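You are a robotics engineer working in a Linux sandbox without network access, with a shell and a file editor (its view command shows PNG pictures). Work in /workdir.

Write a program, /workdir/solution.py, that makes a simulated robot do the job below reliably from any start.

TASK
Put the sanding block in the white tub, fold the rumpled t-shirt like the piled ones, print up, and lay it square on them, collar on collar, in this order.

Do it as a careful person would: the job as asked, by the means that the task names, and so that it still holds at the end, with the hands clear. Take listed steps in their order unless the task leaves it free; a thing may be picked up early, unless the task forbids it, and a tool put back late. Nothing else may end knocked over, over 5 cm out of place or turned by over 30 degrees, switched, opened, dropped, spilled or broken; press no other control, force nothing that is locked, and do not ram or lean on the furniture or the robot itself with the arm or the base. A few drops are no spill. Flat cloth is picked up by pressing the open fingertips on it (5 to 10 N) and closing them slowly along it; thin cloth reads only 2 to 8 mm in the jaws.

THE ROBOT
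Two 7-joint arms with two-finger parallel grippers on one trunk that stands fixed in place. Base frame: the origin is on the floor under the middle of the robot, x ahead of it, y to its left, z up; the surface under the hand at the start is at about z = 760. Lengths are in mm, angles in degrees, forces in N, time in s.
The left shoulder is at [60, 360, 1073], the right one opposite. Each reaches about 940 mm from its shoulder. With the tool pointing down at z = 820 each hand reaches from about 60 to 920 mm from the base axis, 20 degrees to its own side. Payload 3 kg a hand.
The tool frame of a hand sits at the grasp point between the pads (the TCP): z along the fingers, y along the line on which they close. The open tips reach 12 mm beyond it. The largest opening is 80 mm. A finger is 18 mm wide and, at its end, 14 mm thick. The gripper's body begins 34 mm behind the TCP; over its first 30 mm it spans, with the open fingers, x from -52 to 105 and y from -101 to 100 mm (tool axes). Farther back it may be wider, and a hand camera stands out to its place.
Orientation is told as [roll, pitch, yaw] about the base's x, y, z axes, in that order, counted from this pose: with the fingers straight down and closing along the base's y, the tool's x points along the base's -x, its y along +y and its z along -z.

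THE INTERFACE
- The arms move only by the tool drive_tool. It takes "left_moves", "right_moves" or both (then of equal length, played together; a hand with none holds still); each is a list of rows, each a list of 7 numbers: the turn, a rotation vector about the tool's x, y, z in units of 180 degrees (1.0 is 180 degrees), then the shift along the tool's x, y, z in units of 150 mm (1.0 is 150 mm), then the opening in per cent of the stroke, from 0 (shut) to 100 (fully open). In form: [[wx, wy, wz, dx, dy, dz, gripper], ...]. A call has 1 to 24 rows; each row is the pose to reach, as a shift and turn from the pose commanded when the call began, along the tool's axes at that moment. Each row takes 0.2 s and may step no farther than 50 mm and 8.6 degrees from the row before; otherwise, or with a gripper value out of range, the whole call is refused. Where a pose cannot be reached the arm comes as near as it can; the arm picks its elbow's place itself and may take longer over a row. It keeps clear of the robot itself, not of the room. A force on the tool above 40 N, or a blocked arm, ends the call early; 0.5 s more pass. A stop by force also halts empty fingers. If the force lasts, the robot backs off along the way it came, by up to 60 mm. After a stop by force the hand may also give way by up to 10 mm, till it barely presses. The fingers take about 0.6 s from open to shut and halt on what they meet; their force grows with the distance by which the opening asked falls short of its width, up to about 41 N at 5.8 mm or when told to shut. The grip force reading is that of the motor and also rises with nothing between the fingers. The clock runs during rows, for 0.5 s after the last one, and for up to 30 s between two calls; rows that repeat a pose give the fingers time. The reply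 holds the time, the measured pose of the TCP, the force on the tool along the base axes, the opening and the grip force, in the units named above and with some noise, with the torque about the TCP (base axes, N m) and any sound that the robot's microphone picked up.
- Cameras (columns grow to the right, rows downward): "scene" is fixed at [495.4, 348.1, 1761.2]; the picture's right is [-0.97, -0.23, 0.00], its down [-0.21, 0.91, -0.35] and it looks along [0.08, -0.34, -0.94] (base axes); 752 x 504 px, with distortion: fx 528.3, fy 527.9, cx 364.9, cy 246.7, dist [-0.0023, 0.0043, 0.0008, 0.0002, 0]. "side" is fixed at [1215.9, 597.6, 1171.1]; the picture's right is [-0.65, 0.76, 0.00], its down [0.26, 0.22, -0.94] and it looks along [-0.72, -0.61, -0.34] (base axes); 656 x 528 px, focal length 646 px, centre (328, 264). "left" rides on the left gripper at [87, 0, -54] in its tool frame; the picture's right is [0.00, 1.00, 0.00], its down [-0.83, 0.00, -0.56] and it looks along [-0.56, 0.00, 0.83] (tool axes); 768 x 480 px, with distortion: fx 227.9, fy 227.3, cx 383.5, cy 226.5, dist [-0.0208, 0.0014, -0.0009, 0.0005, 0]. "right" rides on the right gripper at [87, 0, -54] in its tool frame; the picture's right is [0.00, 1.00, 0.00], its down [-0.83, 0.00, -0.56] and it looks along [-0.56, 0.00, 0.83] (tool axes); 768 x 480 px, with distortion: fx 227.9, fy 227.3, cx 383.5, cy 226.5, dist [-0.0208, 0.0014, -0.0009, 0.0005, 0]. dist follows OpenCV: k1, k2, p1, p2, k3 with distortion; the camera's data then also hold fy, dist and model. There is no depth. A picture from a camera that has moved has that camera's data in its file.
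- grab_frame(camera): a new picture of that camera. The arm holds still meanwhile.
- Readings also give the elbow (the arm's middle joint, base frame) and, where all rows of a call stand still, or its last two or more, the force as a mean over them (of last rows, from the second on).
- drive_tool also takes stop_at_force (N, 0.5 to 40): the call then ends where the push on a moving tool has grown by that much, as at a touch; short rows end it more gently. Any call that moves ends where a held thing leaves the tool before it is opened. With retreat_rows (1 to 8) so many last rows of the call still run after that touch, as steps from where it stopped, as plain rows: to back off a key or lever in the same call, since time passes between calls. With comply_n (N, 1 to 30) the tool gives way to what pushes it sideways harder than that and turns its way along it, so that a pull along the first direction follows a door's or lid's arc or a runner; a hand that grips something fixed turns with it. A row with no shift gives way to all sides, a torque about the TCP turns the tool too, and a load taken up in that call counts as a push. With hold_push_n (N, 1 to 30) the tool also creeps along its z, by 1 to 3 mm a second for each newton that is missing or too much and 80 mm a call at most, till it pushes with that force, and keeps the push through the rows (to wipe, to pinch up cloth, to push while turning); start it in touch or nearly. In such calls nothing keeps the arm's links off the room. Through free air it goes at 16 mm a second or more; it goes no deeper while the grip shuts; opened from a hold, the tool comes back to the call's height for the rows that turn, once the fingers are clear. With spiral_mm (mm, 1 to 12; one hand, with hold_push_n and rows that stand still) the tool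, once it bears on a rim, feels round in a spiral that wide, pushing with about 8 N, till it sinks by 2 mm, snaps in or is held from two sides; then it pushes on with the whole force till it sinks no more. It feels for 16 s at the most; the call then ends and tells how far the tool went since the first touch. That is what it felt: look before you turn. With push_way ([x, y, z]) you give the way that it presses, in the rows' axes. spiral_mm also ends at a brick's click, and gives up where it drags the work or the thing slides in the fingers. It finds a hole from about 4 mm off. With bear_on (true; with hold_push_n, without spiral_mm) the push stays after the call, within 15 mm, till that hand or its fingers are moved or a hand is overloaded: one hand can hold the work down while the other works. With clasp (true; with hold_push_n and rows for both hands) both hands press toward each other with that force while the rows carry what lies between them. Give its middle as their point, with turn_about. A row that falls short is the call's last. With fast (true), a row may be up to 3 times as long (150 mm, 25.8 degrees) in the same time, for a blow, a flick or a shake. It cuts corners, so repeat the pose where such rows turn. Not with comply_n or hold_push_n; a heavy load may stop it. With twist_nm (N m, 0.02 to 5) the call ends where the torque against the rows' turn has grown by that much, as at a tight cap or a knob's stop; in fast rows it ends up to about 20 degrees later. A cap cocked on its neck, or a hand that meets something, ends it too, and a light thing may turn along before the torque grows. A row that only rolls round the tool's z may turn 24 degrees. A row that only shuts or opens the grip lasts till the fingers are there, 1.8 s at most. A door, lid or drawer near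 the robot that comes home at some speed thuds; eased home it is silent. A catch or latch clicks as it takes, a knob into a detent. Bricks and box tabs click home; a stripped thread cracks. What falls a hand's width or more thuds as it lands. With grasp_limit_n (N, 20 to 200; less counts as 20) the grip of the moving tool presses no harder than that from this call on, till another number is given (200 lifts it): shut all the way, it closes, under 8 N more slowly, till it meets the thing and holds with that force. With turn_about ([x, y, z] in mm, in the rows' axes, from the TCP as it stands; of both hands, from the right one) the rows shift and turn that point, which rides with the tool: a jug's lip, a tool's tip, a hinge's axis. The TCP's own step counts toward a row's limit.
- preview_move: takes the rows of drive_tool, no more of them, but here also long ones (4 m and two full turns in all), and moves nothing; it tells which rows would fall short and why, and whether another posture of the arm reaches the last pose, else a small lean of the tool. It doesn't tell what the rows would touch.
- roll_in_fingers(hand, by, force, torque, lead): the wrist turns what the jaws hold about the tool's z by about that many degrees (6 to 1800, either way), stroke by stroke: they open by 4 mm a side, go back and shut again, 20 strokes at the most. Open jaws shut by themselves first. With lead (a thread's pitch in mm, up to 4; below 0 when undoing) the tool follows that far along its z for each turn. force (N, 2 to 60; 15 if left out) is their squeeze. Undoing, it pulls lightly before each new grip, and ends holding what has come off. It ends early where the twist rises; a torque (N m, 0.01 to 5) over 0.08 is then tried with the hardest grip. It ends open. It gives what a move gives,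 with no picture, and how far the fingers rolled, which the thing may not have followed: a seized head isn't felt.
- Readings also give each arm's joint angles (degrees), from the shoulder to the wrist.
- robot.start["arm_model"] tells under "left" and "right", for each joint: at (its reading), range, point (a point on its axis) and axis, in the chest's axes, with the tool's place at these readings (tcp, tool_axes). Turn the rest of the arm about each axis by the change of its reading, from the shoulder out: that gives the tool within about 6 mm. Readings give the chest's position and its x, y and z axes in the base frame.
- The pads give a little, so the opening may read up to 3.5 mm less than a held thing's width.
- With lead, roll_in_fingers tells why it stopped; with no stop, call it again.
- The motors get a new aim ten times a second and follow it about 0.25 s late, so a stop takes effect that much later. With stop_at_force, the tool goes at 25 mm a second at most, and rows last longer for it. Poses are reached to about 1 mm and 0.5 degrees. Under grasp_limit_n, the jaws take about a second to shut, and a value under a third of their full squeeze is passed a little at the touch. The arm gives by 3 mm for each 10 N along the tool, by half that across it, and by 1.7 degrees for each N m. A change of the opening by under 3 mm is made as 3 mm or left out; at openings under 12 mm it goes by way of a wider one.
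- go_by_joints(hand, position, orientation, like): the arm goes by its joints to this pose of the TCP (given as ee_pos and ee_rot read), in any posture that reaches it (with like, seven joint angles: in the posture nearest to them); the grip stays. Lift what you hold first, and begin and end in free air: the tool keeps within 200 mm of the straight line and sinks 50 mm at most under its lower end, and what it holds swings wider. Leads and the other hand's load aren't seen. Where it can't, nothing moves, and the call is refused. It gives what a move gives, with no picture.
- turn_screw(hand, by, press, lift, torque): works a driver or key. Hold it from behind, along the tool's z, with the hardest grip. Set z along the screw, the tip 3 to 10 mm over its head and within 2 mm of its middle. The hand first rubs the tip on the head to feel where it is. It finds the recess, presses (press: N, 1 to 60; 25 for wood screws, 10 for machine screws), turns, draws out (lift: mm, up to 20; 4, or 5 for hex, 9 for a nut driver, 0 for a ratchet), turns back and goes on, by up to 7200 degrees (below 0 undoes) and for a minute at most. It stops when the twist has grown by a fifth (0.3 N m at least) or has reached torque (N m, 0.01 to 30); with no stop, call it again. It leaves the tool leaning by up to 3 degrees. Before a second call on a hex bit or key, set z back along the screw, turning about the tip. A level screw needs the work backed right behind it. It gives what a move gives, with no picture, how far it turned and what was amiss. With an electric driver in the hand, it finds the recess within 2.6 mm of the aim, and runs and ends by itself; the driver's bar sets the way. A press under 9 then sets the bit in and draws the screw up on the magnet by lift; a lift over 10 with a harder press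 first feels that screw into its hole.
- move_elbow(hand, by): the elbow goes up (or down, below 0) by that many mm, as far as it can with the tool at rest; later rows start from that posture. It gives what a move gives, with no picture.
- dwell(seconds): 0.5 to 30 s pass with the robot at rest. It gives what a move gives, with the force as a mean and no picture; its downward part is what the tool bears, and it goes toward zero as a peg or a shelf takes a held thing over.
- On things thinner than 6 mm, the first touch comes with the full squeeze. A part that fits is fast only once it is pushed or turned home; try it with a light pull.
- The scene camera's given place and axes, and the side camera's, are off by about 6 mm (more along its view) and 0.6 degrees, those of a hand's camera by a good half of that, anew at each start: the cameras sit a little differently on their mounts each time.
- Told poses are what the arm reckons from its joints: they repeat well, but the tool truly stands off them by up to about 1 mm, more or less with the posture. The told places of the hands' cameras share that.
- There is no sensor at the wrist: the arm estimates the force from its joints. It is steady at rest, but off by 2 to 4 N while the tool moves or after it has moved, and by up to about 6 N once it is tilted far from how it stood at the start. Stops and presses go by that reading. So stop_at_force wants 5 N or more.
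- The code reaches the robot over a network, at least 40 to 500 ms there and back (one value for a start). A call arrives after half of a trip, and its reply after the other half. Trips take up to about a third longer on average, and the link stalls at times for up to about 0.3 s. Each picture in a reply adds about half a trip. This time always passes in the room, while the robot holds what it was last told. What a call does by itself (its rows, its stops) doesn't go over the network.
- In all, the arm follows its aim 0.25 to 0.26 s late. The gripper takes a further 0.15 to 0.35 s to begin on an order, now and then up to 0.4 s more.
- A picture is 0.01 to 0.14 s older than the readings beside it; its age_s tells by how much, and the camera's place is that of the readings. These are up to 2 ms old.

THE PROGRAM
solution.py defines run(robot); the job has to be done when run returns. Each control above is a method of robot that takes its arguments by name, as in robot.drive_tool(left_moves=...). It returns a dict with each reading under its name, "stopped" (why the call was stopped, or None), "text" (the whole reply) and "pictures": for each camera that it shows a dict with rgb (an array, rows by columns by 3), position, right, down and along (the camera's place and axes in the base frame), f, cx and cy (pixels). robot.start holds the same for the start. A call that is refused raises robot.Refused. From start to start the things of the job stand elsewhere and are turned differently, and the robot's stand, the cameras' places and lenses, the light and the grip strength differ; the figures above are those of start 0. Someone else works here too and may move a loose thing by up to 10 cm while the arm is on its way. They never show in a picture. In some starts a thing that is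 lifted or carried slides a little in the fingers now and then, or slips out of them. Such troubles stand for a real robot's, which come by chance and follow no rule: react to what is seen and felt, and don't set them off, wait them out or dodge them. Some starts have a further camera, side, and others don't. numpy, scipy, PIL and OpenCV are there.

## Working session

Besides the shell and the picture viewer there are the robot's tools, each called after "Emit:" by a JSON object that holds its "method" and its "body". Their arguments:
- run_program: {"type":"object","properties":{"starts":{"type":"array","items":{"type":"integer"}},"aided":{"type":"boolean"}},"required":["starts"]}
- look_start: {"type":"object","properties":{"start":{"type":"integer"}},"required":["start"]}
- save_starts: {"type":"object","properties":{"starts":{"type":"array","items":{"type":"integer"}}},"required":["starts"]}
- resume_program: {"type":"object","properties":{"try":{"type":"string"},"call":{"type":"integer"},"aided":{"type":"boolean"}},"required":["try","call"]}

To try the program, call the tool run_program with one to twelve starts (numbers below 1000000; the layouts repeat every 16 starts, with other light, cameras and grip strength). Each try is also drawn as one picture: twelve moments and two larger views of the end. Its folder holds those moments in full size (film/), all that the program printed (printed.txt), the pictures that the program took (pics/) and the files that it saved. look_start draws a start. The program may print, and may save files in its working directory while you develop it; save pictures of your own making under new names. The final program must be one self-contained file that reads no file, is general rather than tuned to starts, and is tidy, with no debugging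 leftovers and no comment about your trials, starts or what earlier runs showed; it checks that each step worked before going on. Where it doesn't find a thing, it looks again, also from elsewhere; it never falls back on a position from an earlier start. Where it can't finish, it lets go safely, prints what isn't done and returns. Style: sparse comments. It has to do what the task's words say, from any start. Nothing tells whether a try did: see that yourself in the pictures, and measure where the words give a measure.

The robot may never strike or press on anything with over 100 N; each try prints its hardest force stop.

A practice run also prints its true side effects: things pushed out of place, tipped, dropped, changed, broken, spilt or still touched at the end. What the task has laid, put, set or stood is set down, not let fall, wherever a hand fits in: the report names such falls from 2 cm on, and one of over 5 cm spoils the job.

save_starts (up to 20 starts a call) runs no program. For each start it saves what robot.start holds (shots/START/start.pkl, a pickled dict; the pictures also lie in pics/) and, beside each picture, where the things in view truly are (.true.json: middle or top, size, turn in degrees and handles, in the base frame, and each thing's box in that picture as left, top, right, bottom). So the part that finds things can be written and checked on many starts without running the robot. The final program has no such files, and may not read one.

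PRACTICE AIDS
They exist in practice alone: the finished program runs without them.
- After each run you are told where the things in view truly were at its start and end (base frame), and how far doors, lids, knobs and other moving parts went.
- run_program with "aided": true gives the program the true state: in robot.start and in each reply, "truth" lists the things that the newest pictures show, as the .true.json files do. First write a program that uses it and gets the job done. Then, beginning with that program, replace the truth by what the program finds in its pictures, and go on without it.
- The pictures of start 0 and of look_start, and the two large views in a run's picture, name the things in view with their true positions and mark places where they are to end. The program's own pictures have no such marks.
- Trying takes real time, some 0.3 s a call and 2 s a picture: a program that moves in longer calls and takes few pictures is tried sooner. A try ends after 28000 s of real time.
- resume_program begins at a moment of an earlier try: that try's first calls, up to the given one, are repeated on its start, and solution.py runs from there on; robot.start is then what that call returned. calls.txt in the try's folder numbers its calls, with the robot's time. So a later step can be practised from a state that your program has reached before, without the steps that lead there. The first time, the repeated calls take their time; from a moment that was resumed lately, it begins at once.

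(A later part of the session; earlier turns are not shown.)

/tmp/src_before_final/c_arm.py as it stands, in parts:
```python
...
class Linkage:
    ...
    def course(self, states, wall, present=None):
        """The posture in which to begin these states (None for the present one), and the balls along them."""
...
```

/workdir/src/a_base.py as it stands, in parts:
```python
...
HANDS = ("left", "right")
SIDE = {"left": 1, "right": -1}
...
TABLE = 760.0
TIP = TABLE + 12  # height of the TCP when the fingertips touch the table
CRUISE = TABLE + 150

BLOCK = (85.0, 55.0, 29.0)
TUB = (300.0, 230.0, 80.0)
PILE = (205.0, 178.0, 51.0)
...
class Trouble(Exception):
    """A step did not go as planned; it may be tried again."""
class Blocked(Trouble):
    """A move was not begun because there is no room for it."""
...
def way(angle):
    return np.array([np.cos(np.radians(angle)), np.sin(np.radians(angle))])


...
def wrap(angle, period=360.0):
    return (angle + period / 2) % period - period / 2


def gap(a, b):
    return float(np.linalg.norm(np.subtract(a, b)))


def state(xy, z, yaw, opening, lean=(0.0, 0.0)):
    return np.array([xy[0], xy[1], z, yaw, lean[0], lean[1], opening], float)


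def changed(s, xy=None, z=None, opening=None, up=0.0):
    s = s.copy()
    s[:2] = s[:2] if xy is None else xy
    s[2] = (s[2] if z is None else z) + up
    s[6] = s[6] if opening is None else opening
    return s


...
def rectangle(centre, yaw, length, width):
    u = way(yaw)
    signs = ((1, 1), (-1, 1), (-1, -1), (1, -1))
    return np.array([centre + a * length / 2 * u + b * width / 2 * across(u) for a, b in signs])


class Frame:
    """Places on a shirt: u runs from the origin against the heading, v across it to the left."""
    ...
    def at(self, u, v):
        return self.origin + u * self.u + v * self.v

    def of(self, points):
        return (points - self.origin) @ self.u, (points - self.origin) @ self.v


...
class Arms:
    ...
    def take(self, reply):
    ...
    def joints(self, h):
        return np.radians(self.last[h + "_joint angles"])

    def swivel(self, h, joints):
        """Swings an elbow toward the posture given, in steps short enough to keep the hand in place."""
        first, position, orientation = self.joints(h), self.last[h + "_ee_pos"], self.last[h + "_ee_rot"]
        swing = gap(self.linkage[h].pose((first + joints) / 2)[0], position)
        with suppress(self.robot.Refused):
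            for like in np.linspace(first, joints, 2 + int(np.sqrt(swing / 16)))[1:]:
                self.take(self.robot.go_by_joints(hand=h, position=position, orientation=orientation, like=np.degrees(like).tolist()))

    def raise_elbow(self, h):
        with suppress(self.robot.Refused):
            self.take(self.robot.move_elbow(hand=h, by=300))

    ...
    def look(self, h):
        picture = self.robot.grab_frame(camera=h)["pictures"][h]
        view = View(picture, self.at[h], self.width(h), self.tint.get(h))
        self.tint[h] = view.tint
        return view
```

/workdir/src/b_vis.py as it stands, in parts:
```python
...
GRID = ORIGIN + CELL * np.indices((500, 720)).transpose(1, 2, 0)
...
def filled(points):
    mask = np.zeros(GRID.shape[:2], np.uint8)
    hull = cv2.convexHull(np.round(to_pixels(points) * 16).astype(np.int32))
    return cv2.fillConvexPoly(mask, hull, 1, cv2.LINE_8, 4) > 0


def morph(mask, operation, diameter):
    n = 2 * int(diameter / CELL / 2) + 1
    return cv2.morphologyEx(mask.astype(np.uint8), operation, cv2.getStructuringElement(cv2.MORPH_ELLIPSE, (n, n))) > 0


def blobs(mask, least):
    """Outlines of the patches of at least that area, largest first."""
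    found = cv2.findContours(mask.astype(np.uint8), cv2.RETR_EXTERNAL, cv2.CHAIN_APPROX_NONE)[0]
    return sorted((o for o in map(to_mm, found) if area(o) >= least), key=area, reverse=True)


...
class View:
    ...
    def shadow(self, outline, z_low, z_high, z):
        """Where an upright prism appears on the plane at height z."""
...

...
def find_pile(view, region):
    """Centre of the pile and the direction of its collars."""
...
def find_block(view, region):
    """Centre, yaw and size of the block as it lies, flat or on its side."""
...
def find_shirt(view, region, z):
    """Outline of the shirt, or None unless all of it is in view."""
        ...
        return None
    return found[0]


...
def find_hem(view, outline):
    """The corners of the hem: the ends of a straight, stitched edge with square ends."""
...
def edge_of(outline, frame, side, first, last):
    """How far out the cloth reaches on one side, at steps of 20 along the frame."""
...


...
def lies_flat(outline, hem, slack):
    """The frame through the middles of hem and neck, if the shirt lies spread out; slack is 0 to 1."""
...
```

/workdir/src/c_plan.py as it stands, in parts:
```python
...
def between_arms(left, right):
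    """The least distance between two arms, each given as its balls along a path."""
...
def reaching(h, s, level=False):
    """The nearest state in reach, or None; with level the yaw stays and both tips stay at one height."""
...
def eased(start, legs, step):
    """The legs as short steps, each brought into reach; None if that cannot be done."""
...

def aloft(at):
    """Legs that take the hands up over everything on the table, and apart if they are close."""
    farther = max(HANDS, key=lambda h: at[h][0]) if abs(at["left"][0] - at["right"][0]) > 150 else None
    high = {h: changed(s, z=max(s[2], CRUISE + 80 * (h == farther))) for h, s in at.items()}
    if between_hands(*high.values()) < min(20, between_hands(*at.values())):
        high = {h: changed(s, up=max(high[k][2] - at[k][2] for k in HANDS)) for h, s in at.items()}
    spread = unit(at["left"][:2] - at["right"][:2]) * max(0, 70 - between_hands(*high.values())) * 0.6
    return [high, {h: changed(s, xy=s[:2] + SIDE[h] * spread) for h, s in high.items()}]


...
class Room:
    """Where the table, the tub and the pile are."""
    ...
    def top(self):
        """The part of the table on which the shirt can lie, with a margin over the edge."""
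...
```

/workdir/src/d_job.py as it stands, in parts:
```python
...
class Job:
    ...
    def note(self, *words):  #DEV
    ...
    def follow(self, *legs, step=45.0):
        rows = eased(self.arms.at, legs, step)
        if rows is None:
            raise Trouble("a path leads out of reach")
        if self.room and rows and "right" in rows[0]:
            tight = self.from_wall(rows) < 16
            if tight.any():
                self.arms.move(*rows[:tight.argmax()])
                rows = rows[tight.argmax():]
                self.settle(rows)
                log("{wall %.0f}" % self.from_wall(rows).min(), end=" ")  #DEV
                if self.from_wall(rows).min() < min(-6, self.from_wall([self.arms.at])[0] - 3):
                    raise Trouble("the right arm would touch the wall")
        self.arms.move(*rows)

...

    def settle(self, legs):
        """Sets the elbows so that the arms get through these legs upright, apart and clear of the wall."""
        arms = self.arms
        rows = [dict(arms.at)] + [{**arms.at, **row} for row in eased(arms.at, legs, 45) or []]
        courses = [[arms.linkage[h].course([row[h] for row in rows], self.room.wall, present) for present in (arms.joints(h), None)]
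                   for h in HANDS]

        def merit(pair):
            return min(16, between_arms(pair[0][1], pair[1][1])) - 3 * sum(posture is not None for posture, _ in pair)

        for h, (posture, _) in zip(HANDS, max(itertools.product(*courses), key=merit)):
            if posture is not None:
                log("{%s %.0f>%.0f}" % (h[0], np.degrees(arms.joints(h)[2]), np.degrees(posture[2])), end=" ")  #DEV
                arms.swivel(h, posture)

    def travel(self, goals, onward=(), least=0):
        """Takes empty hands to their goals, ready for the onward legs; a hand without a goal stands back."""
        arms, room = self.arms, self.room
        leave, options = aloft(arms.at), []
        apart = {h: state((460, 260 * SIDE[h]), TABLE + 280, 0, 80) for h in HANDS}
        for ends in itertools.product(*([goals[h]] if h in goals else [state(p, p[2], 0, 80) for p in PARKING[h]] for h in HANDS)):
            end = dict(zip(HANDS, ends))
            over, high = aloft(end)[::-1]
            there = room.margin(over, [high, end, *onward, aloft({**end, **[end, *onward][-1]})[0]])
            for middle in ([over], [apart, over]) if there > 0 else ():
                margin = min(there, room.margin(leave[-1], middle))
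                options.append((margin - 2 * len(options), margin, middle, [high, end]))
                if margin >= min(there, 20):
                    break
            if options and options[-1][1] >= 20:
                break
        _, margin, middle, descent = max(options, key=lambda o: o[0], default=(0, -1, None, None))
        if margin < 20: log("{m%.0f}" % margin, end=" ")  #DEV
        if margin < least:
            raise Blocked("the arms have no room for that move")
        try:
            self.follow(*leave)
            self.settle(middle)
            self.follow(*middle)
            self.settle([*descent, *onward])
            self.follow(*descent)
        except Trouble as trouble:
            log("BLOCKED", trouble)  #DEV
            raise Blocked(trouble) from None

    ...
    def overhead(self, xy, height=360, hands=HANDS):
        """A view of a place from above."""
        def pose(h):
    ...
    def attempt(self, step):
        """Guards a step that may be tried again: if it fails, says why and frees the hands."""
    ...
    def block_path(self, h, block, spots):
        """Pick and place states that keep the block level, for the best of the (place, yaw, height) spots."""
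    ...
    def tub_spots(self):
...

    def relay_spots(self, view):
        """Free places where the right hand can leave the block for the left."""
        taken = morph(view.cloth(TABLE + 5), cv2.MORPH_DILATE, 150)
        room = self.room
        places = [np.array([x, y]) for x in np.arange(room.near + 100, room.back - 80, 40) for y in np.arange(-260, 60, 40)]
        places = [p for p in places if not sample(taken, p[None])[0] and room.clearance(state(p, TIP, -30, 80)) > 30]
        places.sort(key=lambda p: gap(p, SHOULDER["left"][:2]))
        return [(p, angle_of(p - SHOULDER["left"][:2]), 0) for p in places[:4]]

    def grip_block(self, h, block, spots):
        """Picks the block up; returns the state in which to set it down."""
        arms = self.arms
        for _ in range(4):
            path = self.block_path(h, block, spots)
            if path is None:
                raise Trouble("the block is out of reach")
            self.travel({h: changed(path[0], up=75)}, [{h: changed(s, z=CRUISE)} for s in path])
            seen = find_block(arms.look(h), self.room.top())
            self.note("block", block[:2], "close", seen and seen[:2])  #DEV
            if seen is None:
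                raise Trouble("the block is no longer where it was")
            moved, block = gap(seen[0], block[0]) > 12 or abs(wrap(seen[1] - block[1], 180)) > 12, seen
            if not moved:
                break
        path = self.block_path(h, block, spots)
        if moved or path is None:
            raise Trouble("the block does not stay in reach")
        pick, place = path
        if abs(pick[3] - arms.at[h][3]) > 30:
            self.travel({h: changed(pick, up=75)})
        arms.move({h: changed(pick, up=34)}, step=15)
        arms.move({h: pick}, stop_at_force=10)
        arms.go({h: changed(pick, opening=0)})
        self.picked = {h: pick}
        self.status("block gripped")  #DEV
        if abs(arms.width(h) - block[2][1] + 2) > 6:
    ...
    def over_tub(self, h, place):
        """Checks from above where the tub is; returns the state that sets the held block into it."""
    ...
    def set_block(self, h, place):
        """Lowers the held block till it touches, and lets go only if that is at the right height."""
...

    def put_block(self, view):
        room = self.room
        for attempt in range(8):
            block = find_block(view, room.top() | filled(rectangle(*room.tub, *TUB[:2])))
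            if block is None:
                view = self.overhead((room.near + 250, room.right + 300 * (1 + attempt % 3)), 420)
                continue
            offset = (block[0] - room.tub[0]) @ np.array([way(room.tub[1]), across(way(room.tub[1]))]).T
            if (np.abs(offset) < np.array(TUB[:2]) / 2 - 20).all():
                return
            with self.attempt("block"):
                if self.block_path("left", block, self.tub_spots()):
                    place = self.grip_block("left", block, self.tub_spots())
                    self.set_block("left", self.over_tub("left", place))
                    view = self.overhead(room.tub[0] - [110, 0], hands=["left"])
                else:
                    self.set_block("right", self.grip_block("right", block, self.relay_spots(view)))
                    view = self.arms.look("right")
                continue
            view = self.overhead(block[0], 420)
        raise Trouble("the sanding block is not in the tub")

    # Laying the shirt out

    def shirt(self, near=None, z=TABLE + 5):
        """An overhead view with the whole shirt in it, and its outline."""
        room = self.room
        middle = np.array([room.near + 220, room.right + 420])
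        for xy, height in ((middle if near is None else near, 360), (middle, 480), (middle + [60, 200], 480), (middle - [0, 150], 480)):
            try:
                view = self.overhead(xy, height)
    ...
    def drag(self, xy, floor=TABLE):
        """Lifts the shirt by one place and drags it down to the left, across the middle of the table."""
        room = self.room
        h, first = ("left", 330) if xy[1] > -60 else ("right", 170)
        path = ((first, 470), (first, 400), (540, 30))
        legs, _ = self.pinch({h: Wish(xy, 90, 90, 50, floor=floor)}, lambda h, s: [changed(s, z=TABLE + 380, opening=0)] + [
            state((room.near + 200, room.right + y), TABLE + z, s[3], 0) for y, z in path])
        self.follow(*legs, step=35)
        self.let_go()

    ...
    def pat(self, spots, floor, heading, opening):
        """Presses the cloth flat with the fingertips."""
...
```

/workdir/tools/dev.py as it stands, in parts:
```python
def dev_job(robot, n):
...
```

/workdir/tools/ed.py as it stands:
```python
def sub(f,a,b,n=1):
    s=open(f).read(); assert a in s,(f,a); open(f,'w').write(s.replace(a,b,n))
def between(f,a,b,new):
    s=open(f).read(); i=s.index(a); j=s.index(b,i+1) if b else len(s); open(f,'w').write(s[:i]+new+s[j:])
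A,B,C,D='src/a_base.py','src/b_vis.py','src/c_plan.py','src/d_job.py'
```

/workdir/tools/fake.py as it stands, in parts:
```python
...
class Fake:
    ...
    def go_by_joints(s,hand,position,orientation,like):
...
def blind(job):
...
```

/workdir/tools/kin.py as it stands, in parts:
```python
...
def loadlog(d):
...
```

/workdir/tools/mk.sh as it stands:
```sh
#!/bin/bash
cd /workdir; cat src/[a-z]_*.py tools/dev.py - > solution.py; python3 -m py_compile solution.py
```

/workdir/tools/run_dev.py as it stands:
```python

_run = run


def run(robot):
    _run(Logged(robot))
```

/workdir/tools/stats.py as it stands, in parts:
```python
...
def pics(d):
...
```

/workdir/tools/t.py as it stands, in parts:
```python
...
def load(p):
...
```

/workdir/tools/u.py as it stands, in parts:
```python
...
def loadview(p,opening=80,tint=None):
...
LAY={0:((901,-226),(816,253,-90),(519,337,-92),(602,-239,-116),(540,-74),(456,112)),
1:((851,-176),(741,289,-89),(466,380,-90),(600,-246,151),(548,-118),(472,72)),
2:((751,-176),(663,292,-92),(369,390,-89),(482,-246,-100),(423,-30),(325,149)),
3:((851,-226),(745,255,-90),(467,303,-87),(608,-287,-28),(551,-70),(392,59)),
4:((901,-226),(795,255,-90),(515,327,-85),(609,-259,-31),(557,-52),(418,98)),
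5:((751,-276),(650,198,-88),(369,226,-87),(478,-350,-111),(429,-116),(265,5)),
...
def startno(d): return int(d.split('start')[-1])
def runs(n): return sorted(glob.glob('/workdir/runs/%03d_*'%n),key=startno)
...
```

View /workdir/view/a.png

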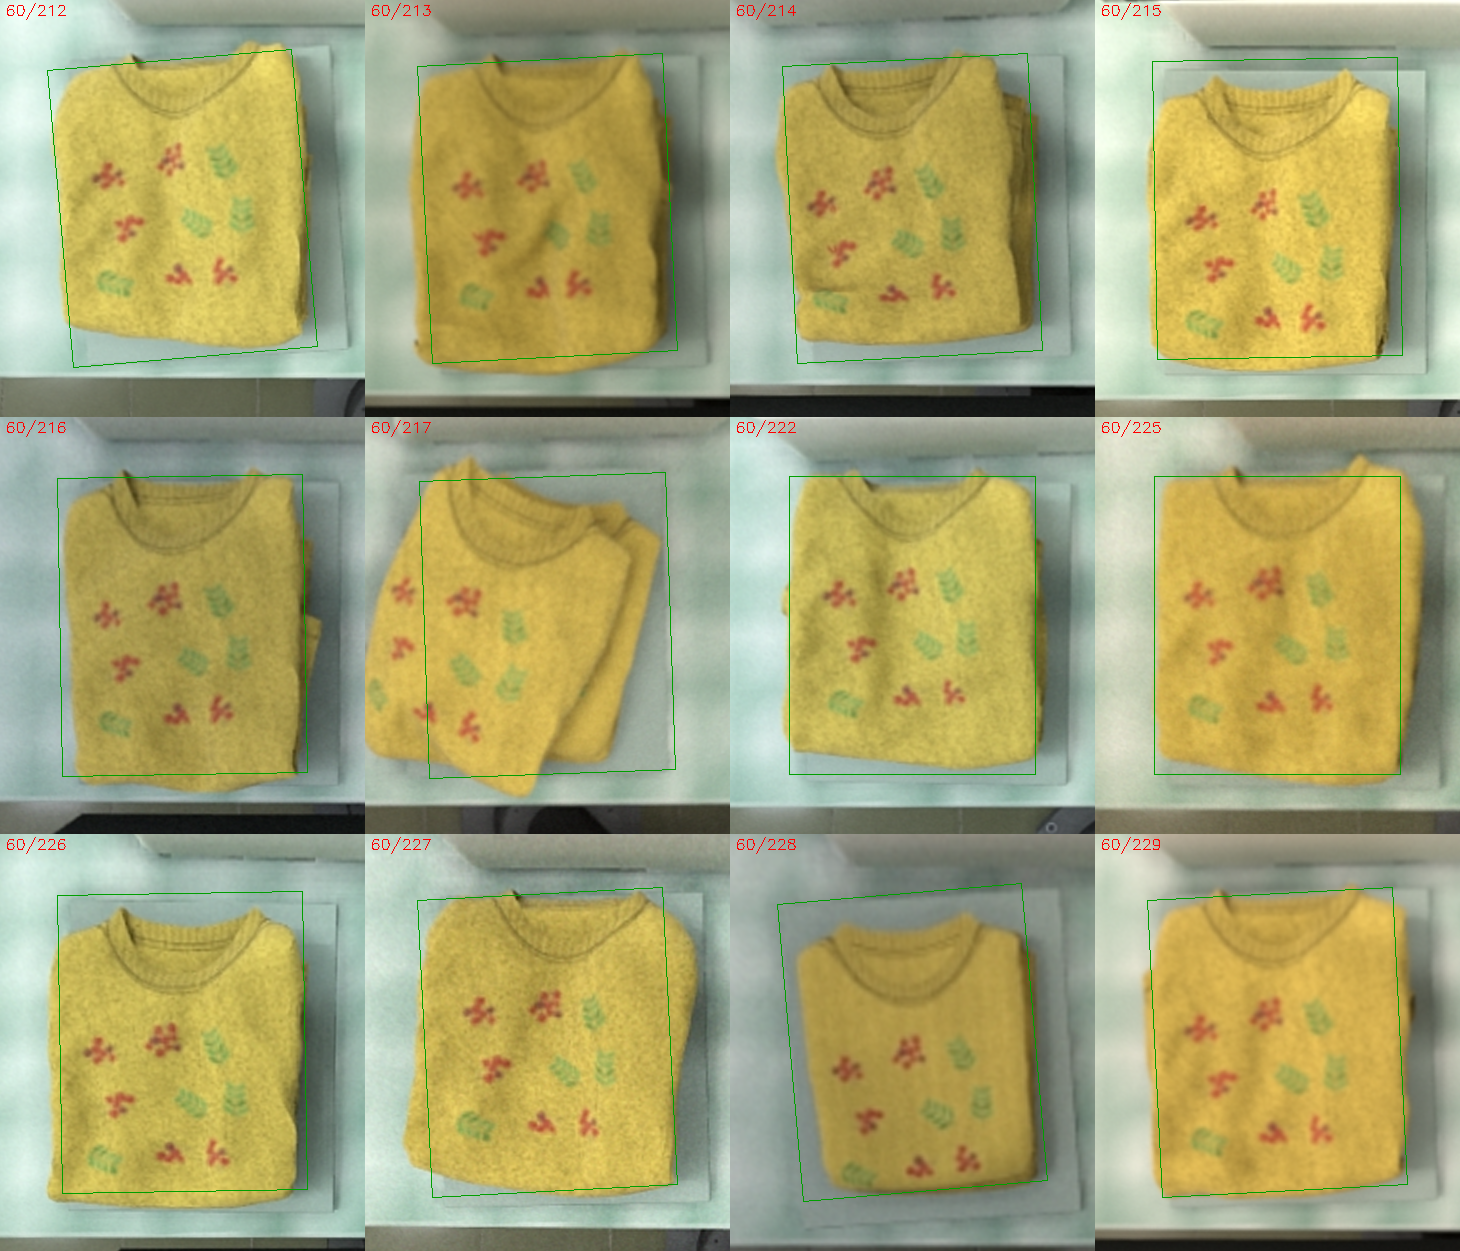

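```bash
cd /workdir; sed -n 124,152p runs/060_start217/calls.txt | tr '\n' ';'; echo; tail -22 runs/058_start201/calls.txt | tr '\n' ';'; ls runs/060_start217/film; cat > /tmp/q.py <<'EOF'
exec(open('/workdir/tools/fake.py').read())
for n in (9,):
    job=dev_job(Fake(n),n); room=job.room
    pile=Frame(Frame(*room.pile).at(-9,-2),room.pile[1]-2)
    spots=[pile.at(u, v * (-1) ** k) for k, u in enumerate((90, 50, 10, -30)) for v in (44, -44)]
    print(np.round(spots).tolist())
    for h,turn in itertools.product(HANDS,(0,90,-90)):
        states=[reaching(h, state(xy, TABLE+61 + 12, pile.heading + turn, 30), level=True) for xy in spots]
        if all(s is not None for s in states): print(h,turn,max(np.linalg.norm(s[4:6]) - SIDE[h] * s[1] / 30 for s in states) + abs(turn) / 10,[s[2:6].round().tolist() for s in states][::3])
EOF
tools/mk.sh < tools/run_dev.py; python3 /tmp/q.py; grep -h "patted" runs/050_start*/dev.txt | cut -c1-150
```

```text
124 240.5 s drive_tool;125 242.3 s drive_tool;126 242.4 s grab_frame;127 242.8 s grab_frame;128 244.5 s drive_tool;129 247.3 s drive_tool;130 248.5 s drive_tool;131 254.6 s drive_tool;132 257.7 s drive_tool;133 259.0 s move_elbow;134 262.6 s drive_tool;135 264.1 s drive_tool;136 265.7 s drive_tool;137 266.9 s drive_tool;138 268.0 s go_by_joints;139 271.1 s go_by_joints;140 272.5 s go_by_joints;141 275.2 s go_by_joints;142 278.4 s drive_tool;143 279.7 s drive_tool;144 284.3 s drive_tool;145 288.9 s drive_tool;146 290.4 s drive_tool;147 291.2 s drive_tool;148 292.1 s drive_tool;149 293.9 s drive_tool;150 294.8 s drive_tool;151 294.9 s grab_frame;152 296.8 s dwell;
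140 261.3 s drive_tool;141 263.3 s drive_tool;142 264.3 s move_elbow;143 268.4 s drive_tool;144 274.0 s drive_tool;145 275.5 s drive_tool;146 276.5 s drive_tool;147 279.2 s go_by_joints;148 283.4 s drive_tool;149 288.5 s go_by_joints;150 289.5 s drive_tool;151 294.1 s drive_tool;152 298.6 s drive_tool;153 300.0 s drive_tool;154 300.7 s drive_tool;155 301.5 s drive_tool;156 303.1 s drive_tool;157 303.9 s drive_tool;158 303.9 s grab_frame;159 305.7 s drive_tool;160 306.4 s drive_tool;161 306.5 s grab_frame;00_0s.png
01_19s.png
02_35s.png
03_53s.png
04_77s.png
05_94s.png
06_124s.png
07_154s.png
08_185s.png
09_221s.png
10_263s.png
11_306s.png
[[381.0, 263.0], [381.0, 175.0], [421.0, 175.0], [421.0, 263.0], [461.0, 263.0], [461.0, 175.0], [501.0, 175.0], [501.0, 263.0]]
left 0 -5.843843793876144 [[833.0, 0.0, 0.0, 0.0], [833.0, 0.0, 0.0, 0.0], [833.0, 0.0, 0.0, 0.0]]
left -90 3.156156206123856 [[833.0, -90.0, 0.0, 0.0], [833.0, -90.0, 0.0, 0.0], [833.0, -90.0, 0.0, 0.0]]
right 0 8.777177127209477 [[833.0, 0.0, 0.0, 0.0], [833.0, 0.0, 0.0, 0.0], [833.0, 0.0, 0.0, 0.0]]
right 90 17.777177127209477 [[833.0, 90.0, 0.0, 0.0], [833.0, 90.0, 0.0, 0.0], [833.0, 90.0, 0.0, 0.0]]
[239] patted None l[376,-222,815,1,0,0] w71.4
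{m19} {l -45>0} [336] patted None r[405,268,868,-1,0,0] w29.6
{l -7>-22} [344] patted None l[358,-208,816,-3,0,0] w71.8
{l -40>0} [424] patted None r[401,210,868,0,0,0] w29.3
[206] patted None r[468,-223,816,3,0,0] w72.2
{l 119>0} [300] patted None l[502,266,868,-3,0,0] w28.9
[188] patted None r[532,-125,816,1,0,0] w71.9
{l 95>0} {r 1>22} [279] patted None l[605,420,869,-2,0,0] w29.0
[192] patted None r[495,-154,815,0,0,0] w71.9
{l 114>0} [285] patted None l[549,371,868,1,0,0] w28.4
[180] patted None r[467,-112,816,1,0,0] w72.0
{l 117>0} {r 10>22} [274] patted None l[507,397,868,-2,0,0] w29.4
[203] patted None r[545,-119,817,0,0,0] w72.0
{l 102>0} [291] patted None l[601,345,869,-3,0,0] w29.4
```

View /workdir/runs/060_start217/film.png

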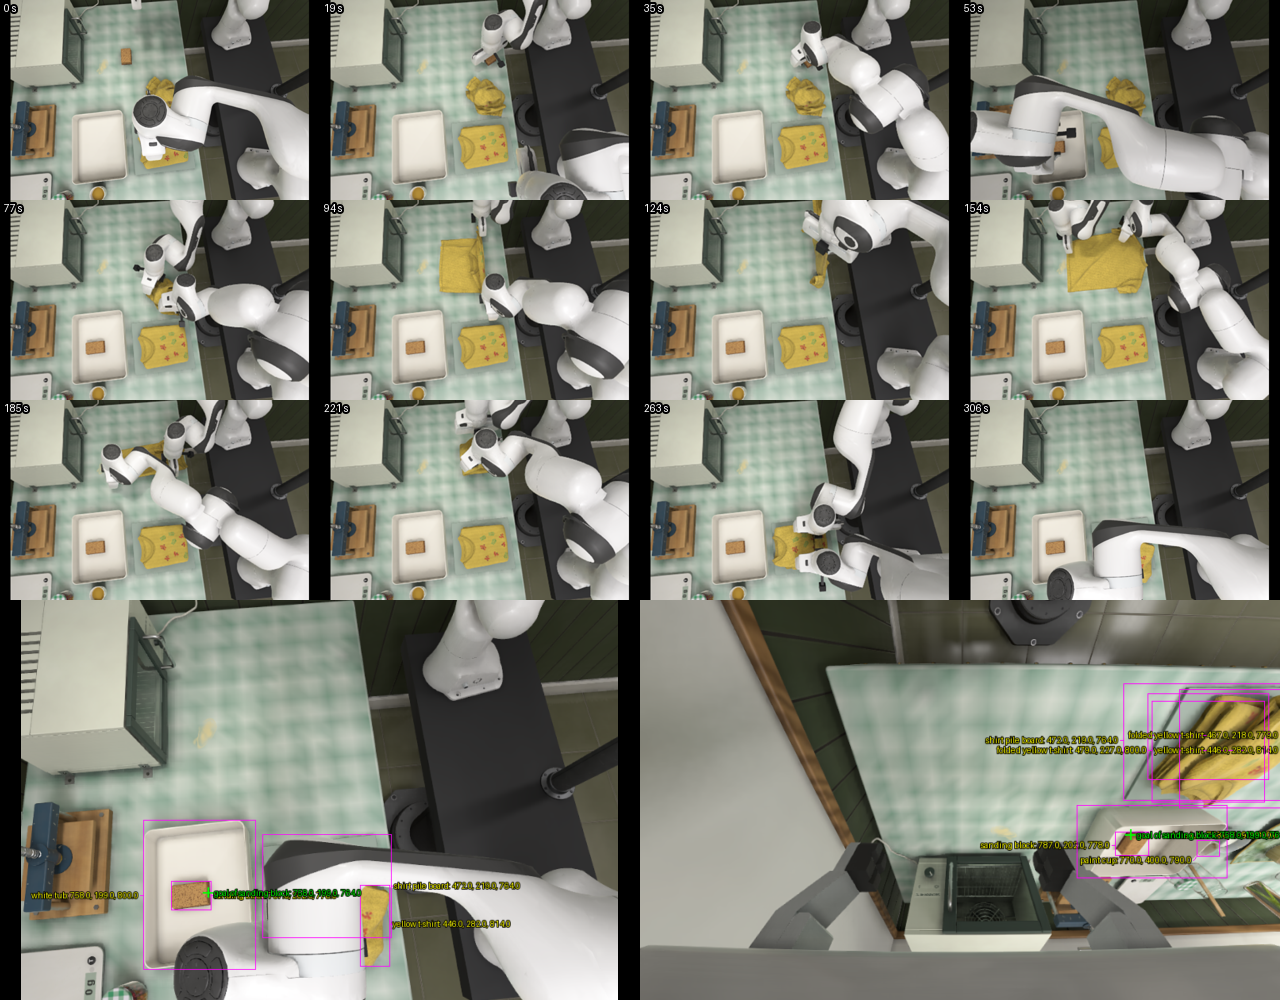

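```bash
cd /workdir; cat > /tmp/run_x.py <<'EOF'


@guarded
def run(robot):
    job = dev_job(robot, 9)
    for h in HANDS: job.arms.at[h][6] = 32
    room = job.room
    pile=Frame(Frame(*room.pile).at(-9,-2),room.pile[1]-2)
    spots=[pile.at(u, v * (-1) ** k) for k, u in enumerate((90, 50, 10, -30)) for v in (44, -44)]
    job.pat(spots, TABLE + PILE[2] + 10, pile.heading, 30)
EOF
tools/mk.sh < /tmp/run_x.py; cat tools/calls.py
```

```text
# usage: calls.py RUN start t0 t1
exec(open('/workdir/tools/u.py').read())
for i,(n,kw,r) in enumerate(loadlog('/workdir/runs/%03d_start%s'%(int(sys.argv[1]),sys.argv[2]))):
    if float(sys.argv[3])<=r.get('time',-1)<=float(sys.argv[4]):
        print(i,'%.0f'%r['time'],n[:5],*['%s%s w%.1f F%s'%(h[0],str(np.round(r[h+'_ee_pos']).astype(int).tolist()).replace(' ',''),r[h+'_width'],str(np.round(r[h+'_contact_force']).astype(int).tolist()).replace(' ','')) for h in HANDS],(r.get('stopped') or '')[:90])
```

Emit:
{"method": "resume_program", "body": {"try": "060_start217", "call": 136}}

```text
start 217: the program ran to its end; ended at 291 s after 11 calls; force stops 0; side effects: none; picture: runs/061_start217/film.png
truly, at the start (base frame, mm): sanding block middle [620.0, -261.0, 774.0], turned -91.0 degrees; shirt tub top [758.0, 199.0, 764.0], turned -89.0 degrees; yellow t-shirt middle [433.0, -14.0, 792.0], its own corners (two of the hem, then the upper outer ends) [[354.0, -15.0, 761.0], [427.0, -10.0, 761.0], [479.0, -114.0, 761.0], [382.0, 65.0, 761.0]], the middle of its top edge [516.0, -39.0, 765.0], 20% lying open; folded yellow t-shirt middle [473.0, 224.0, 800.0], turned -88.0 degrees; folded yellow t-shirt middle [473.0, 216.0, 779.0], turned -90.0 degrees; shirt pile board middle [472.0, 219.0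, 764.0], turned -89.0 degrees; white tub middle [758.0, 199.0, 800.0], turned -89.0 degrees; drying box door middle [851.0, -276.0, 887.0], turned to 0.0 degrees (shut 0.0, open 110.0); drying box plug middle [770.0, -648.0, 920.0], turned -180.0 degrees; drying box knob middle [844.0, -454.0, 840.0], turned to -35.0 degrees (shut -35.0, open 35.0); paint cup middle [770.0, 400.0, 790.0], turned -90.0 degrees
truly, at the end (base frame, mm): sanding block middle [787.0, 202.0, 778.0], turned 2.0 degrees; shirt tub top [758.0, 199.0, 764.0], turned -89.0 degrees; yellow t-shirt middle [471.0, 224.0, 822.0], its own corners (two of the hem, then the upper outer ends) [[542.0, 287.0, 817.0], [530.0, 183.0, 814.0], [502.0, 138.0, 817.0], [485.0, 259.0, 821.0]], the middle of its top edge [598.0, 225.0, 794.0], 31% lying open; folded yellow t-shirt middle [473.0, 224.0, 800.0], turned -88.0 degrees; folded yellow t-shirt middle [473.0, 216.0, 779.0], turned -90.0 degrees; shirt pile board middle [472.0, 219.0, 764.0], turned -89.0 degrees; white tub middle [758.0, 199.0, 800.0], turned -89.0 degrees; paint cup middle [770.0, 400.0, 790.0], turned -90.0 degrees; glue bowl middle [770.0, 515.0, 780.0], turned -90.0 degrees; bead jar lid middle [920.0, 410.0, 847.0], turned -90.0 degrees
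truly, parts that move: drying box door turns from 0 (shut) to 110 (open) degrees: 0 at the start, 0 to 0 on the way, 0 at the end; drying box knob turns from -35 (shut) to 35 (open) degrees: -35 at the start, -35 to -35 on the way, -35 at the end; press screw turns from 0 (shut) to 1620 (open) degrees: 0 at the start, 0 to 0 on the way, 0 at the end; kitchen scale tare button slides from 0 (shut) to 2 (open) mm: -0 at the start, -0 to -0 on the way, -0 at the end; press ram slides from 0 (shut) to 36 (open) mm: 0 at the start, 0 to 0 on the way, 0 at the end; press plate slides from 0 (shut) to 14 (open) mm: -0 at the start, -0 to -0 on the way, -0 at the end; drying box fan turns from 0 (shut) to 360 (open) degrees: 0 at the start, 0 to 0 on the way, 0 at the end
```

```bash
cd /workdir; cat runs/061_start217/dev.txt; python3 - <<'EOF'
exec(open('/workdir/tools/u.py').read()); exec(open('/workdir/tools/kin.py').read())
for n,kw,r in loadlog('/workdir/runs/061_start217'):
    print(n,'%.1f'%r['time'],kw.get('hand',''),np.round(kw.get('like',[])).astype(int).tolist(),*['%s %s %s'%(h[0],np.round(r[h+'_ee_pos']).astype(int).tolist(),np.round(r[h+'_joint angles']).astype(int).tolist()) for h in HANDS],r.get('stopped'))
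    if n=='go_by_joints': print('    ',[l for l in r['text'].split('\n') if not re.match(r'(left|right)_|time|chest',l)])
print(r.keys()); 
import pickle; st=pickle.load(open('shots/9/start.pkl','rb')); print(st['arm_model']['left']['range'])
EOF
```

```text
{l 121>0} [291] patted None l[501,263,869,0,0,0] w28.6
start 265.7  [] l [389, 299, 893] [-119, 27, 120, 165, -42, 36, -53] r [383, 156, 893] [38, 25, 21, 114, -13, 43, -22] None
drive_tool 266.8  [] l [389, 321, 910] [-123, 33, 121, 165, -44, 42, -55] r [382, 134, 910] [36, 20, 22, 118, -11, 43, -24] None
go_by_joints 268.0 left [-91, 20, 91, 166, -33, 40, -63] l [389, 321, 910] [-115, 42, 112, 164, -54, 50, -48] r [382, 135, 910] [36, 20, 22, 118, -11, 43, -24] None
     []
go_by_joints 272.8 left [-58, 6, 60, 167, -22, 37, -70] l [389, 321, 910] [-19, -22, 30, 167, 20, 34, -99] r [382, 134, 910] [36, 21, 22, 118, -11, 43, -24] None
     []
go_by_joints 274.1 left [-26, -7, 30, 167, -11, 35, -78] l [390, 321, 910] [-7, -20, 16, 168, 11, 33, -93] r [382, 135, 910] [36, 20, 22, 118, -11, 43, -24] None
     []
go_by_joints 275.3 left [7, -20, 0, 168, 0, 32, -85] l [390, 321, 910] [6, -20, 0, 168, 1, 32, -86] r [382, 135, 910] [36, 21, 22, 118, -11, 43, -24] None
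     []
drive_tool 278.6  [] l [380, 264, 910] [-3, -21, 24, 167, 14, 33, 7] r [379, -360, 1131] [3, -44, -2, 149, -2, 75, 2] None
drive_tool 279.7  [] l [382, 262, 904] [-3, -19, 23, 167, 14, 31, 6] r [380, -360, 1130] [3, -44, -2, 149, -2, 75, 2] None
drive_tool 284.3  [] l [421, 264, 833] [-14, 3, 27, 161, -4, 17, 18] r [380, -360, 1131] [3, -44, -2, 149, -2, 75, 2] None
drive_tool 288.9  [] l [501, 263, 868] [-21, 7, 32, 147, -7, 27, 17] r [380, -360, 1130] [3, -44, -2, 149, -2, 75, 2] None
drive_tool 290.6  [] l [501, 263, 869] [-20, 7, 32, 147, -8, 28, 19] r [380, -360, 1131] [3, -44, -2, 149, -2, 75, 2] None
drive_tool 291.4  [] l [502, 264, 910] [-21, 0, 33, 146, 0, 34, 13] r [381, -360, 1130] [3, -44, -2, 149, -2, 75, 2] None
dict_keys(['stopped', 'text', 'time', 'left_ee_pos', 'left_ee_rot', 'left_contact_force', 'left_wrist_torque', 'left_width', 'left_grasp_force', 'left_joint angles', 'left_elbow', 'right_ee_pos', 'right_ee_rot', 'right_contact_force', 'right_wrist_torque', 'right_width', 'right_grasp_force', 'right_joint angles', 'right_elbow', "left joints allow a turn about the tool's z of", 'chest position', 'chest axes'])
[[-164.0, 164.0], [-99.0, 99.0], [-164.0, 164.0], [6.0, 174.0], [-164.0, 164.0], [-33.0, 179.0], [-209.0, 119.0]]
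```

```bash
cd /workdir; cat > /tmp/e.py <<'EOF'
exec(open('tools/ed.py').read())
between(A,'    def swivel(','    def raise_elbow','''    def stray(self, h, joints):
        """How far a hand strays from its place while the arm goes to other joints for it."""
        return max(gap(self.linkage[h].pose(q)[0], self.at[h][:3]) for q in np.linspace(self.joints(h), joints, 5))

    def swivel(self, h, joints):
        """Swings an elbow toward the posture given, if the robot finds a way."""
        with suppress(self.robot.Refused):
            self.take(self.robot.go_by_joints(hand=h, position=self.last[h + "_ee_pos"], orientation=self.last[h + "_ee_rot"],
                                              like=np.degrees(joints).tolist()))

''')
sub(A,'''CRUISE = TABLE + 150
''','''CRUISE = TABLE + 150
HIGH = TABLE + 330  # from here up a hand may swing freely
''')
sub(C,'def aloft(at):','def aloft(at, height=CRUISE):')
sub(C,'max(s[2], CRUISE + 80 * (h == farther))','max(s[2], height + 80 * (h == farther))')
between(D,'    def settle(','    def travel(','''    def postures(self, legs):
        """The changes of posture with which the arms get through these legs upright, apart and clear of the wall."""
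        arms = self.arms
        rows = [dict(arms.at)] + [{**arms.at, **row} for row in eased(arms.at, legs, 45) or []]
        courses = [[arms.linkage[h].course([row[h] for row in rows], self.room.wall, present) for present in (arms.joints(h), None)]
                   for h in HANDS]

        def merit(pair):
            return min(16, between_arms(pair[0][1], pair[1][1])) - 3 * sum(posture is not None for posture, _ in pair)

        return {h: posture for h, (posture, _) in zip(HANDS, max(itertools.product(*courses), key=merit)) if posture is not None}

    def settle(self, legs, may_rise=True):
        """Sets the elbows for these legs; a change that would make a hand stray is made only high over the table."""
        arms, before = self.arms, dict(self.arms.at)
        postures = self.postures(legs)
        safe = {h: q for h, q in postures.items() if arms.stray(h, q) < 25 or arms.at[h][2] > HIGH - 10}
        if may_rise and len(safe) < len(postures):
            log("{rise}", end=" ")  #DEV
            self.follow(*aloft(before, HIGH))
            self.settle([before, *legs], False)
            self.follow(before)
        else:
            for h, posture in safe.items():
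                log("{%s %.0f>%.0f ~%.0f}" % (h[0], np.degrees(arms.joints(h)[2]), np.degrees(posture[2]), arms.stray(h, posture)), end=" ")  #DEV
                arms.swivel(h, posture)

''')
sub(D,'''                self.settle(rows)
''','''                self.settle(rows, False)
''')
sub(D,'''    def relay_spots(self, view):
        """Free places where the right hand can leave the block for the left."""
        taken = morph(view.cloth(TABLE + 5), cv2.MORPH_DILATE, 150)''','''    def relay_spots(self, cloth):
        """Free places where the right hand can leave the block for the left."""
        taken = morph(cloth, cv2.MORPH_DILATE, 150)''')
between(D,'''        for _ in range(4):
            path = self.block_path(h, block, spots)''','''        pick, place = path''','''        moved = True
        for _ in range(5):
            path = self.block_path(h, block, spots)
            if path is None:
                raise Blocked("the block is out of reach")
            if not moved:
                break
            self.travel({h: changed(path[0], up=75)}, [{h: changed(s, z=CRUISE)} for s in path])
            seen = find_block(arms.look(h), self.room.top())
            self.note("block", block[:2], "close", seen and seen[:2])  #DEV
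            if seen is None:
                raise Trouble("the block is no longer where it was")
            moved, block = gap(seen[0], block[0]) > 12 or abs(wrap(seen[1] - block[1], 180)) > 12, seen
        else:
            raise Trouble("the block does not stay in one place")
''')
between(D,'''    def put_block(''','''    # Laying the shirt out''','''    def move_block(self, block, cloth):
        """Takes the block to the tub, or else to where the left hand can reach it; returns a view of it."""
        try:
            place = self.grip_block("left", block, self.tub_spots())
        except Blocked:
            self.set_block("right", self.grip_block("right", block, self.relay_spots(cloth)))
            return self.arms.look("right")
        self.set_block("left", self.over_tub("left", place))
        return self.overhead(self.room.tub[0] - [110, 0], hands=["left"])

    def put_block(self, view):
        room, cloth = self.room, False
        for count in range(12):
            cloth = cloth | view.cloth(TABLE + 5)
            block = find_block(view, room.top() | filled(rectangle(*room.tub, *TUB[:2])))
            if block is None:
                view = self.overhead((room.near + 250, room.right + 300 * (1 + count % 3)), 420)
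                continue
            if (np.abs(Frame(*room.tub).of(block[0])) < np.array(TUB[:2]) / 2 - 20).all():
                return
            with self.attempt("block"):
                view = self.move_block(block, cloth)
                continue
            view = self.overhead(block[0], 420)
        raise Trouble("the sanding block is not in the tub")

''')
EOF
python3 /tmp/e.py; tools/mk.sh < tools/run_dev.py; cat > /tmp/q.py <<'EOF'
exec(open('/workdir/tools/fake.py').read())
import sys
log=lambda *a,**k:None
for n in map(int,sys.argv[1].split(',')):
    out=[]
    for name in ('pile',(150,200),(200,400),(350,400),(150,600),(350,600)):
        job=blind(dev_job(Fake(n),n)); room=job.room; job.note=lambda *w:None; job.arms.look=lambda h:h
        try:
            if name=='pile': job.drag(room.pile[0] - [30, 40], TABLE + PILE[2] + 8)
            else: job.drag(np.array([room.near,room.right])+name)
            out.append('ok')
        except Trouble as t: out.append(str(t)[:22])
    print(n,out,flush=True)
EOF
python3 /tmp/q.py 0,1,2,3 > /tmp/p1.txt & python3 /tmp/q.py 5,6,9,12; wait; cat /tmp/p1.txt
```

```text
5 ['the hands cannot get t', 'ok', 'ok', 'ok', 'the hands cannot get t', 'the hands cannot get t']
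6 ['the hands cannot get t', 'ok', 'ok', 'ok', 'the hands cannot get t', 'the hands cannot get t']
9 ['the hands cannot get t', 'ok', 'ok', 'ok', 'the hands cannot get t', 'the hands cannot get t']
12 ['ok', 'ok', 'ok', 'ok', 'ok', 'ok']
0 ['ok', 'ok', 'ok', 'ok', 'ok', 'ok']
1 ['ok', 'ok', 'ok', 'ok', 'ok', 'the hands cannot get t']
2 ['ok', 'ok', 'ok', 'ok', 'ok', 'ok']
3 ['ok', 'ok', 'ok', 'ok', 'ok', 'the hands cannot get t']
```

```bash
cd /workdir; cat > /tmp/e.py <<'EOF'
exec(open('tools/ed.py').read())
sub(D,'''        h, first = ("left", 330) if xy[1] > -60 else ("right", 170)
''','''        h, first = ("left", max(330, -190 - room.right)) if xy[1] > -60 else ("right", 170)
''')
EOF
python3 /tmp/e.py; tools/mk.sh < tools/run_dev.py; python3 /tmp/q.py 5,6,9 > /tmp/p1.txt &
cat > tools/skew.py <<'EOF'
import sys; RUNS=sys.argv[1]; sys.argv=['','999']
exec(open('/workdir/tools/stats.py').read())
R=[];D=[]
for run in map(int,RUNS.split(',')):
  for d in runs(run):
    st=startno(d); dd,t,p=LAY[st%16][:3]
    if st in (47,206,211,217,228): continue
    room=Room((dd[0]-548,dd[1]-342,dd[0]),(np.array(t[:2],float),t[2]),(np.array(p[:2],float)-[11,3],p[2]+90),None)
    fs=pics(d)
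    def shirt(f,z=TABLE+5):
        v=loadview(f); pile=v.shadow(rectangle(*room.pile,PILE[0]+36,PILE[1]+30),TABLE+9,TABLE+PILE[2],z)
        return v,find_shirt(v,room.top()&~filled(pile),z)
    for f in fs[4:-4][::-1]:
        v,o=shirt(f); hem=o is not None and find_hem(v,o); fr=hem and lies_flat(o,hem,0)
        if fr: break
    v,o=shirt(fs[-4],TABLE+15); u,w=fr.of(o)
    sides = w[u < u.min() + 70].max(), w[u < u.min() + 70].min()
    middle, half = np.mean(sides), (sides[0] - sides[1]) / 2 - 22
    ends = [u[np.abs(w - middle - s * half) < 8].min() for s in (1,-1)]
    closed=np.degrees(np.arctan2(ends[0]-ends[1],2*half))
    E=[edge_of(o,fr,s,u.min()+20,u.max()-50) for s in (1,-1)]; mid=(E[0]-E[1])/2
    axis=np.degrees(np.polyfit(np.arange(len(mid))*20,mid,1)[0])
    vs,os_=shirt(fs[-5]); Es=[edge_of(os_,fr,s,205,385) for s in (1,-1)]; ms=(Es[0]-Es[1])/2
    saxis=np.degrees(np.polyfit(np.arange(len(ms))*20,ms,1)[0])
    L=fs[-3:]; fp=find_pile(loadview(L[0]),np.linalg.norm(GRID-p[:2],axis=2)<260); true=Frame(*fp)
    near=np.linalg.norm(GRID-p[:2],axis=2)<190; F=[]
    for side,f in zip((1,-1),L[1:]):
        oo=blobs(morph(loadview(f).cloth(TABLE+PILE[2]+14)&near,cv2.MORPH_OPEN,6),20000)[0]; F.append(edge_of(oo,true,side,-80,80))
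    m=(F[0]-F[1])/2; turn=-np.degrees(np.polyfit(np.arange(-80,81,20),m,1)[0])
    a,b=true.of(oo); e2=[a[np.abs(b-m[-1]-s*65)<8].max() for s in (1,-1)]; cl2=np.degrees(np.arctan2(e2[0]-e2[1],130))
    bias=(-2,-2) if run>=60 else (-5,-2.5)
    row=[closed,axis,saxis,middle,np.mean(E)*2,np.ptp(u),u.max()-np.mean(ends),turn-bias[1],cl2-bias[1],m.mean()-bias[0],np.mean(F)*2,np.ptp(a),-(a.max()+a.min())/2]
    D.append(row); print(st,r(row),end='  ')
D=np.array(D); names='closed axis stripaxis middle width len len2 | turn closed2 shift width2 len3 along'.replace('| ','').split()
print(); print(names); print(D.mean(0).round(1).tolist()); print(D.std(0).round(1).tolist())
C=np.corrcoef(D.T)
for k in range(7,13): print(names[k],C[k,:7].round(2).tolist())
np.save('/tmp/D.npy',D)
EOF
python3 tools/skew.py 50,58,60; wait; cat /tmp/p1.txt
```

```text
21 [-1,0,1,-6,192,227,221,2,-1,10,196,234,9]  38 [-1,0,0,-5,179,223,220,1,2,5,185,244,5]  41 [-1,-3,-1,0,179,208,203,4,3,2,182,234,5]  45 [0,0,1,1,188,225,220,4,0,5,190,234,6]  52 [2,1,0,1,184,225,222,2,-1,7,196,231,9]  55 [-1,0,1,2,178,225,223,1,0,3,184,230,9]  62 [-2,5,5,-2,179,226,221,4,1,10,193,242,5]  200 [2,-5,-2,7,191,218,215,0,4,1,196,243,6]  201 [1,-1,-1,3,184,215,212,-3,-1,0,193,224,12]  202 [1,-1,1,2,185,220,216,3,3,7,192,224,10]  203 [-1,2,2,7,184,220,215,1,1,5,192,233,9]  204 [1,-2,0,4,191,228,226,2,0,-6,195,236,8]  205 [0,2,2,-1,187,224,219,1,1,4,187,230,13]  207 [2,-1,1,1,193,224,217,4,0,5,198,244,1]  208 [2,1,1,-1,191,226,221,5,2,5,192,248,6]  209 [2,2,1,-3,187,217,213,5,1,5,190,236,8]  210 [-3,0,1,-5,197,233,227,1,3,-1,196,238,5]  212 [0,2,1,-3,183,221,216,0,-7,5,189,233,7]  213 [-2,5,3,1,188,224,220,1,4,5,192,245,2]  214 [2,-1,-1,2,173,218,215,4,4,7,199,224,8]  215 [0,-2,-1,8,183,211,209,3,3,2,190,230,0]  216 [2,3,3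,0,177,230,226,3,2,1,190,246,3]  222 [2,1,1,10,198,226,221,4,-1,3,201,228,10]  225 [1,-2,-1,1,190,228,220,1,-4,-1,195,250,10]  226 [-2,0,-2,10,199,222,217,1,1,5,194,230,1]  227 [1,-2,-1,0,204,218,213,-4,-5,3,207,236,6]  229 [0,-2,-1,-2,192,220,216,2,2,2,201,237,6]  
['closed', 'axis', 'stripaxis', 'middle', 'width', 'len', 'len2', 'turn', 'closed2', 'shift', 'width2', 'len3', 'along']
[0.3, 0.2, 0.5, 1.2, 187.2, 222.3, 217.9, 1.9, 0.7, 3.6, 193.1, 235.7, 6.7]
[1.5, 2.3, 1.6, 4.3, 7.4, 5.4, 5.2, 2.2, 2.6, 3.2, 5.4, 7.3, 3.2]
turn [0.17, 0.28, 0.35, -0.07, -0.32, 0.11, 0.11]
closed2 [-0.13, -0.02, 0.03, 0.12, -0.26, -0.16, -0.07]
shift [-0.17, 0.51, 0.4, -0.27, -0.22, -0.06, -0.09]
width2 [0.26, -0.25, -0.21, 0.16, 0.64, 0.16, 0.11]
len3 [-0.02, 0.17, 0.2, -0.32, 0.11, 0.41, 0.32]
along [0.31, -0.11, -0.02, -0.09, -0.07, 0.08, 0.08]
5 ['ok', 'ok', 'ok', 'ok', 'ok', 'ok']
6 ['ok', 'ok', 'ok', 'ok', 'ok', 'the hands cannot get t']
9 ['ok', 'ok', 'ok', 'ok', 'ok', 'ok']
```

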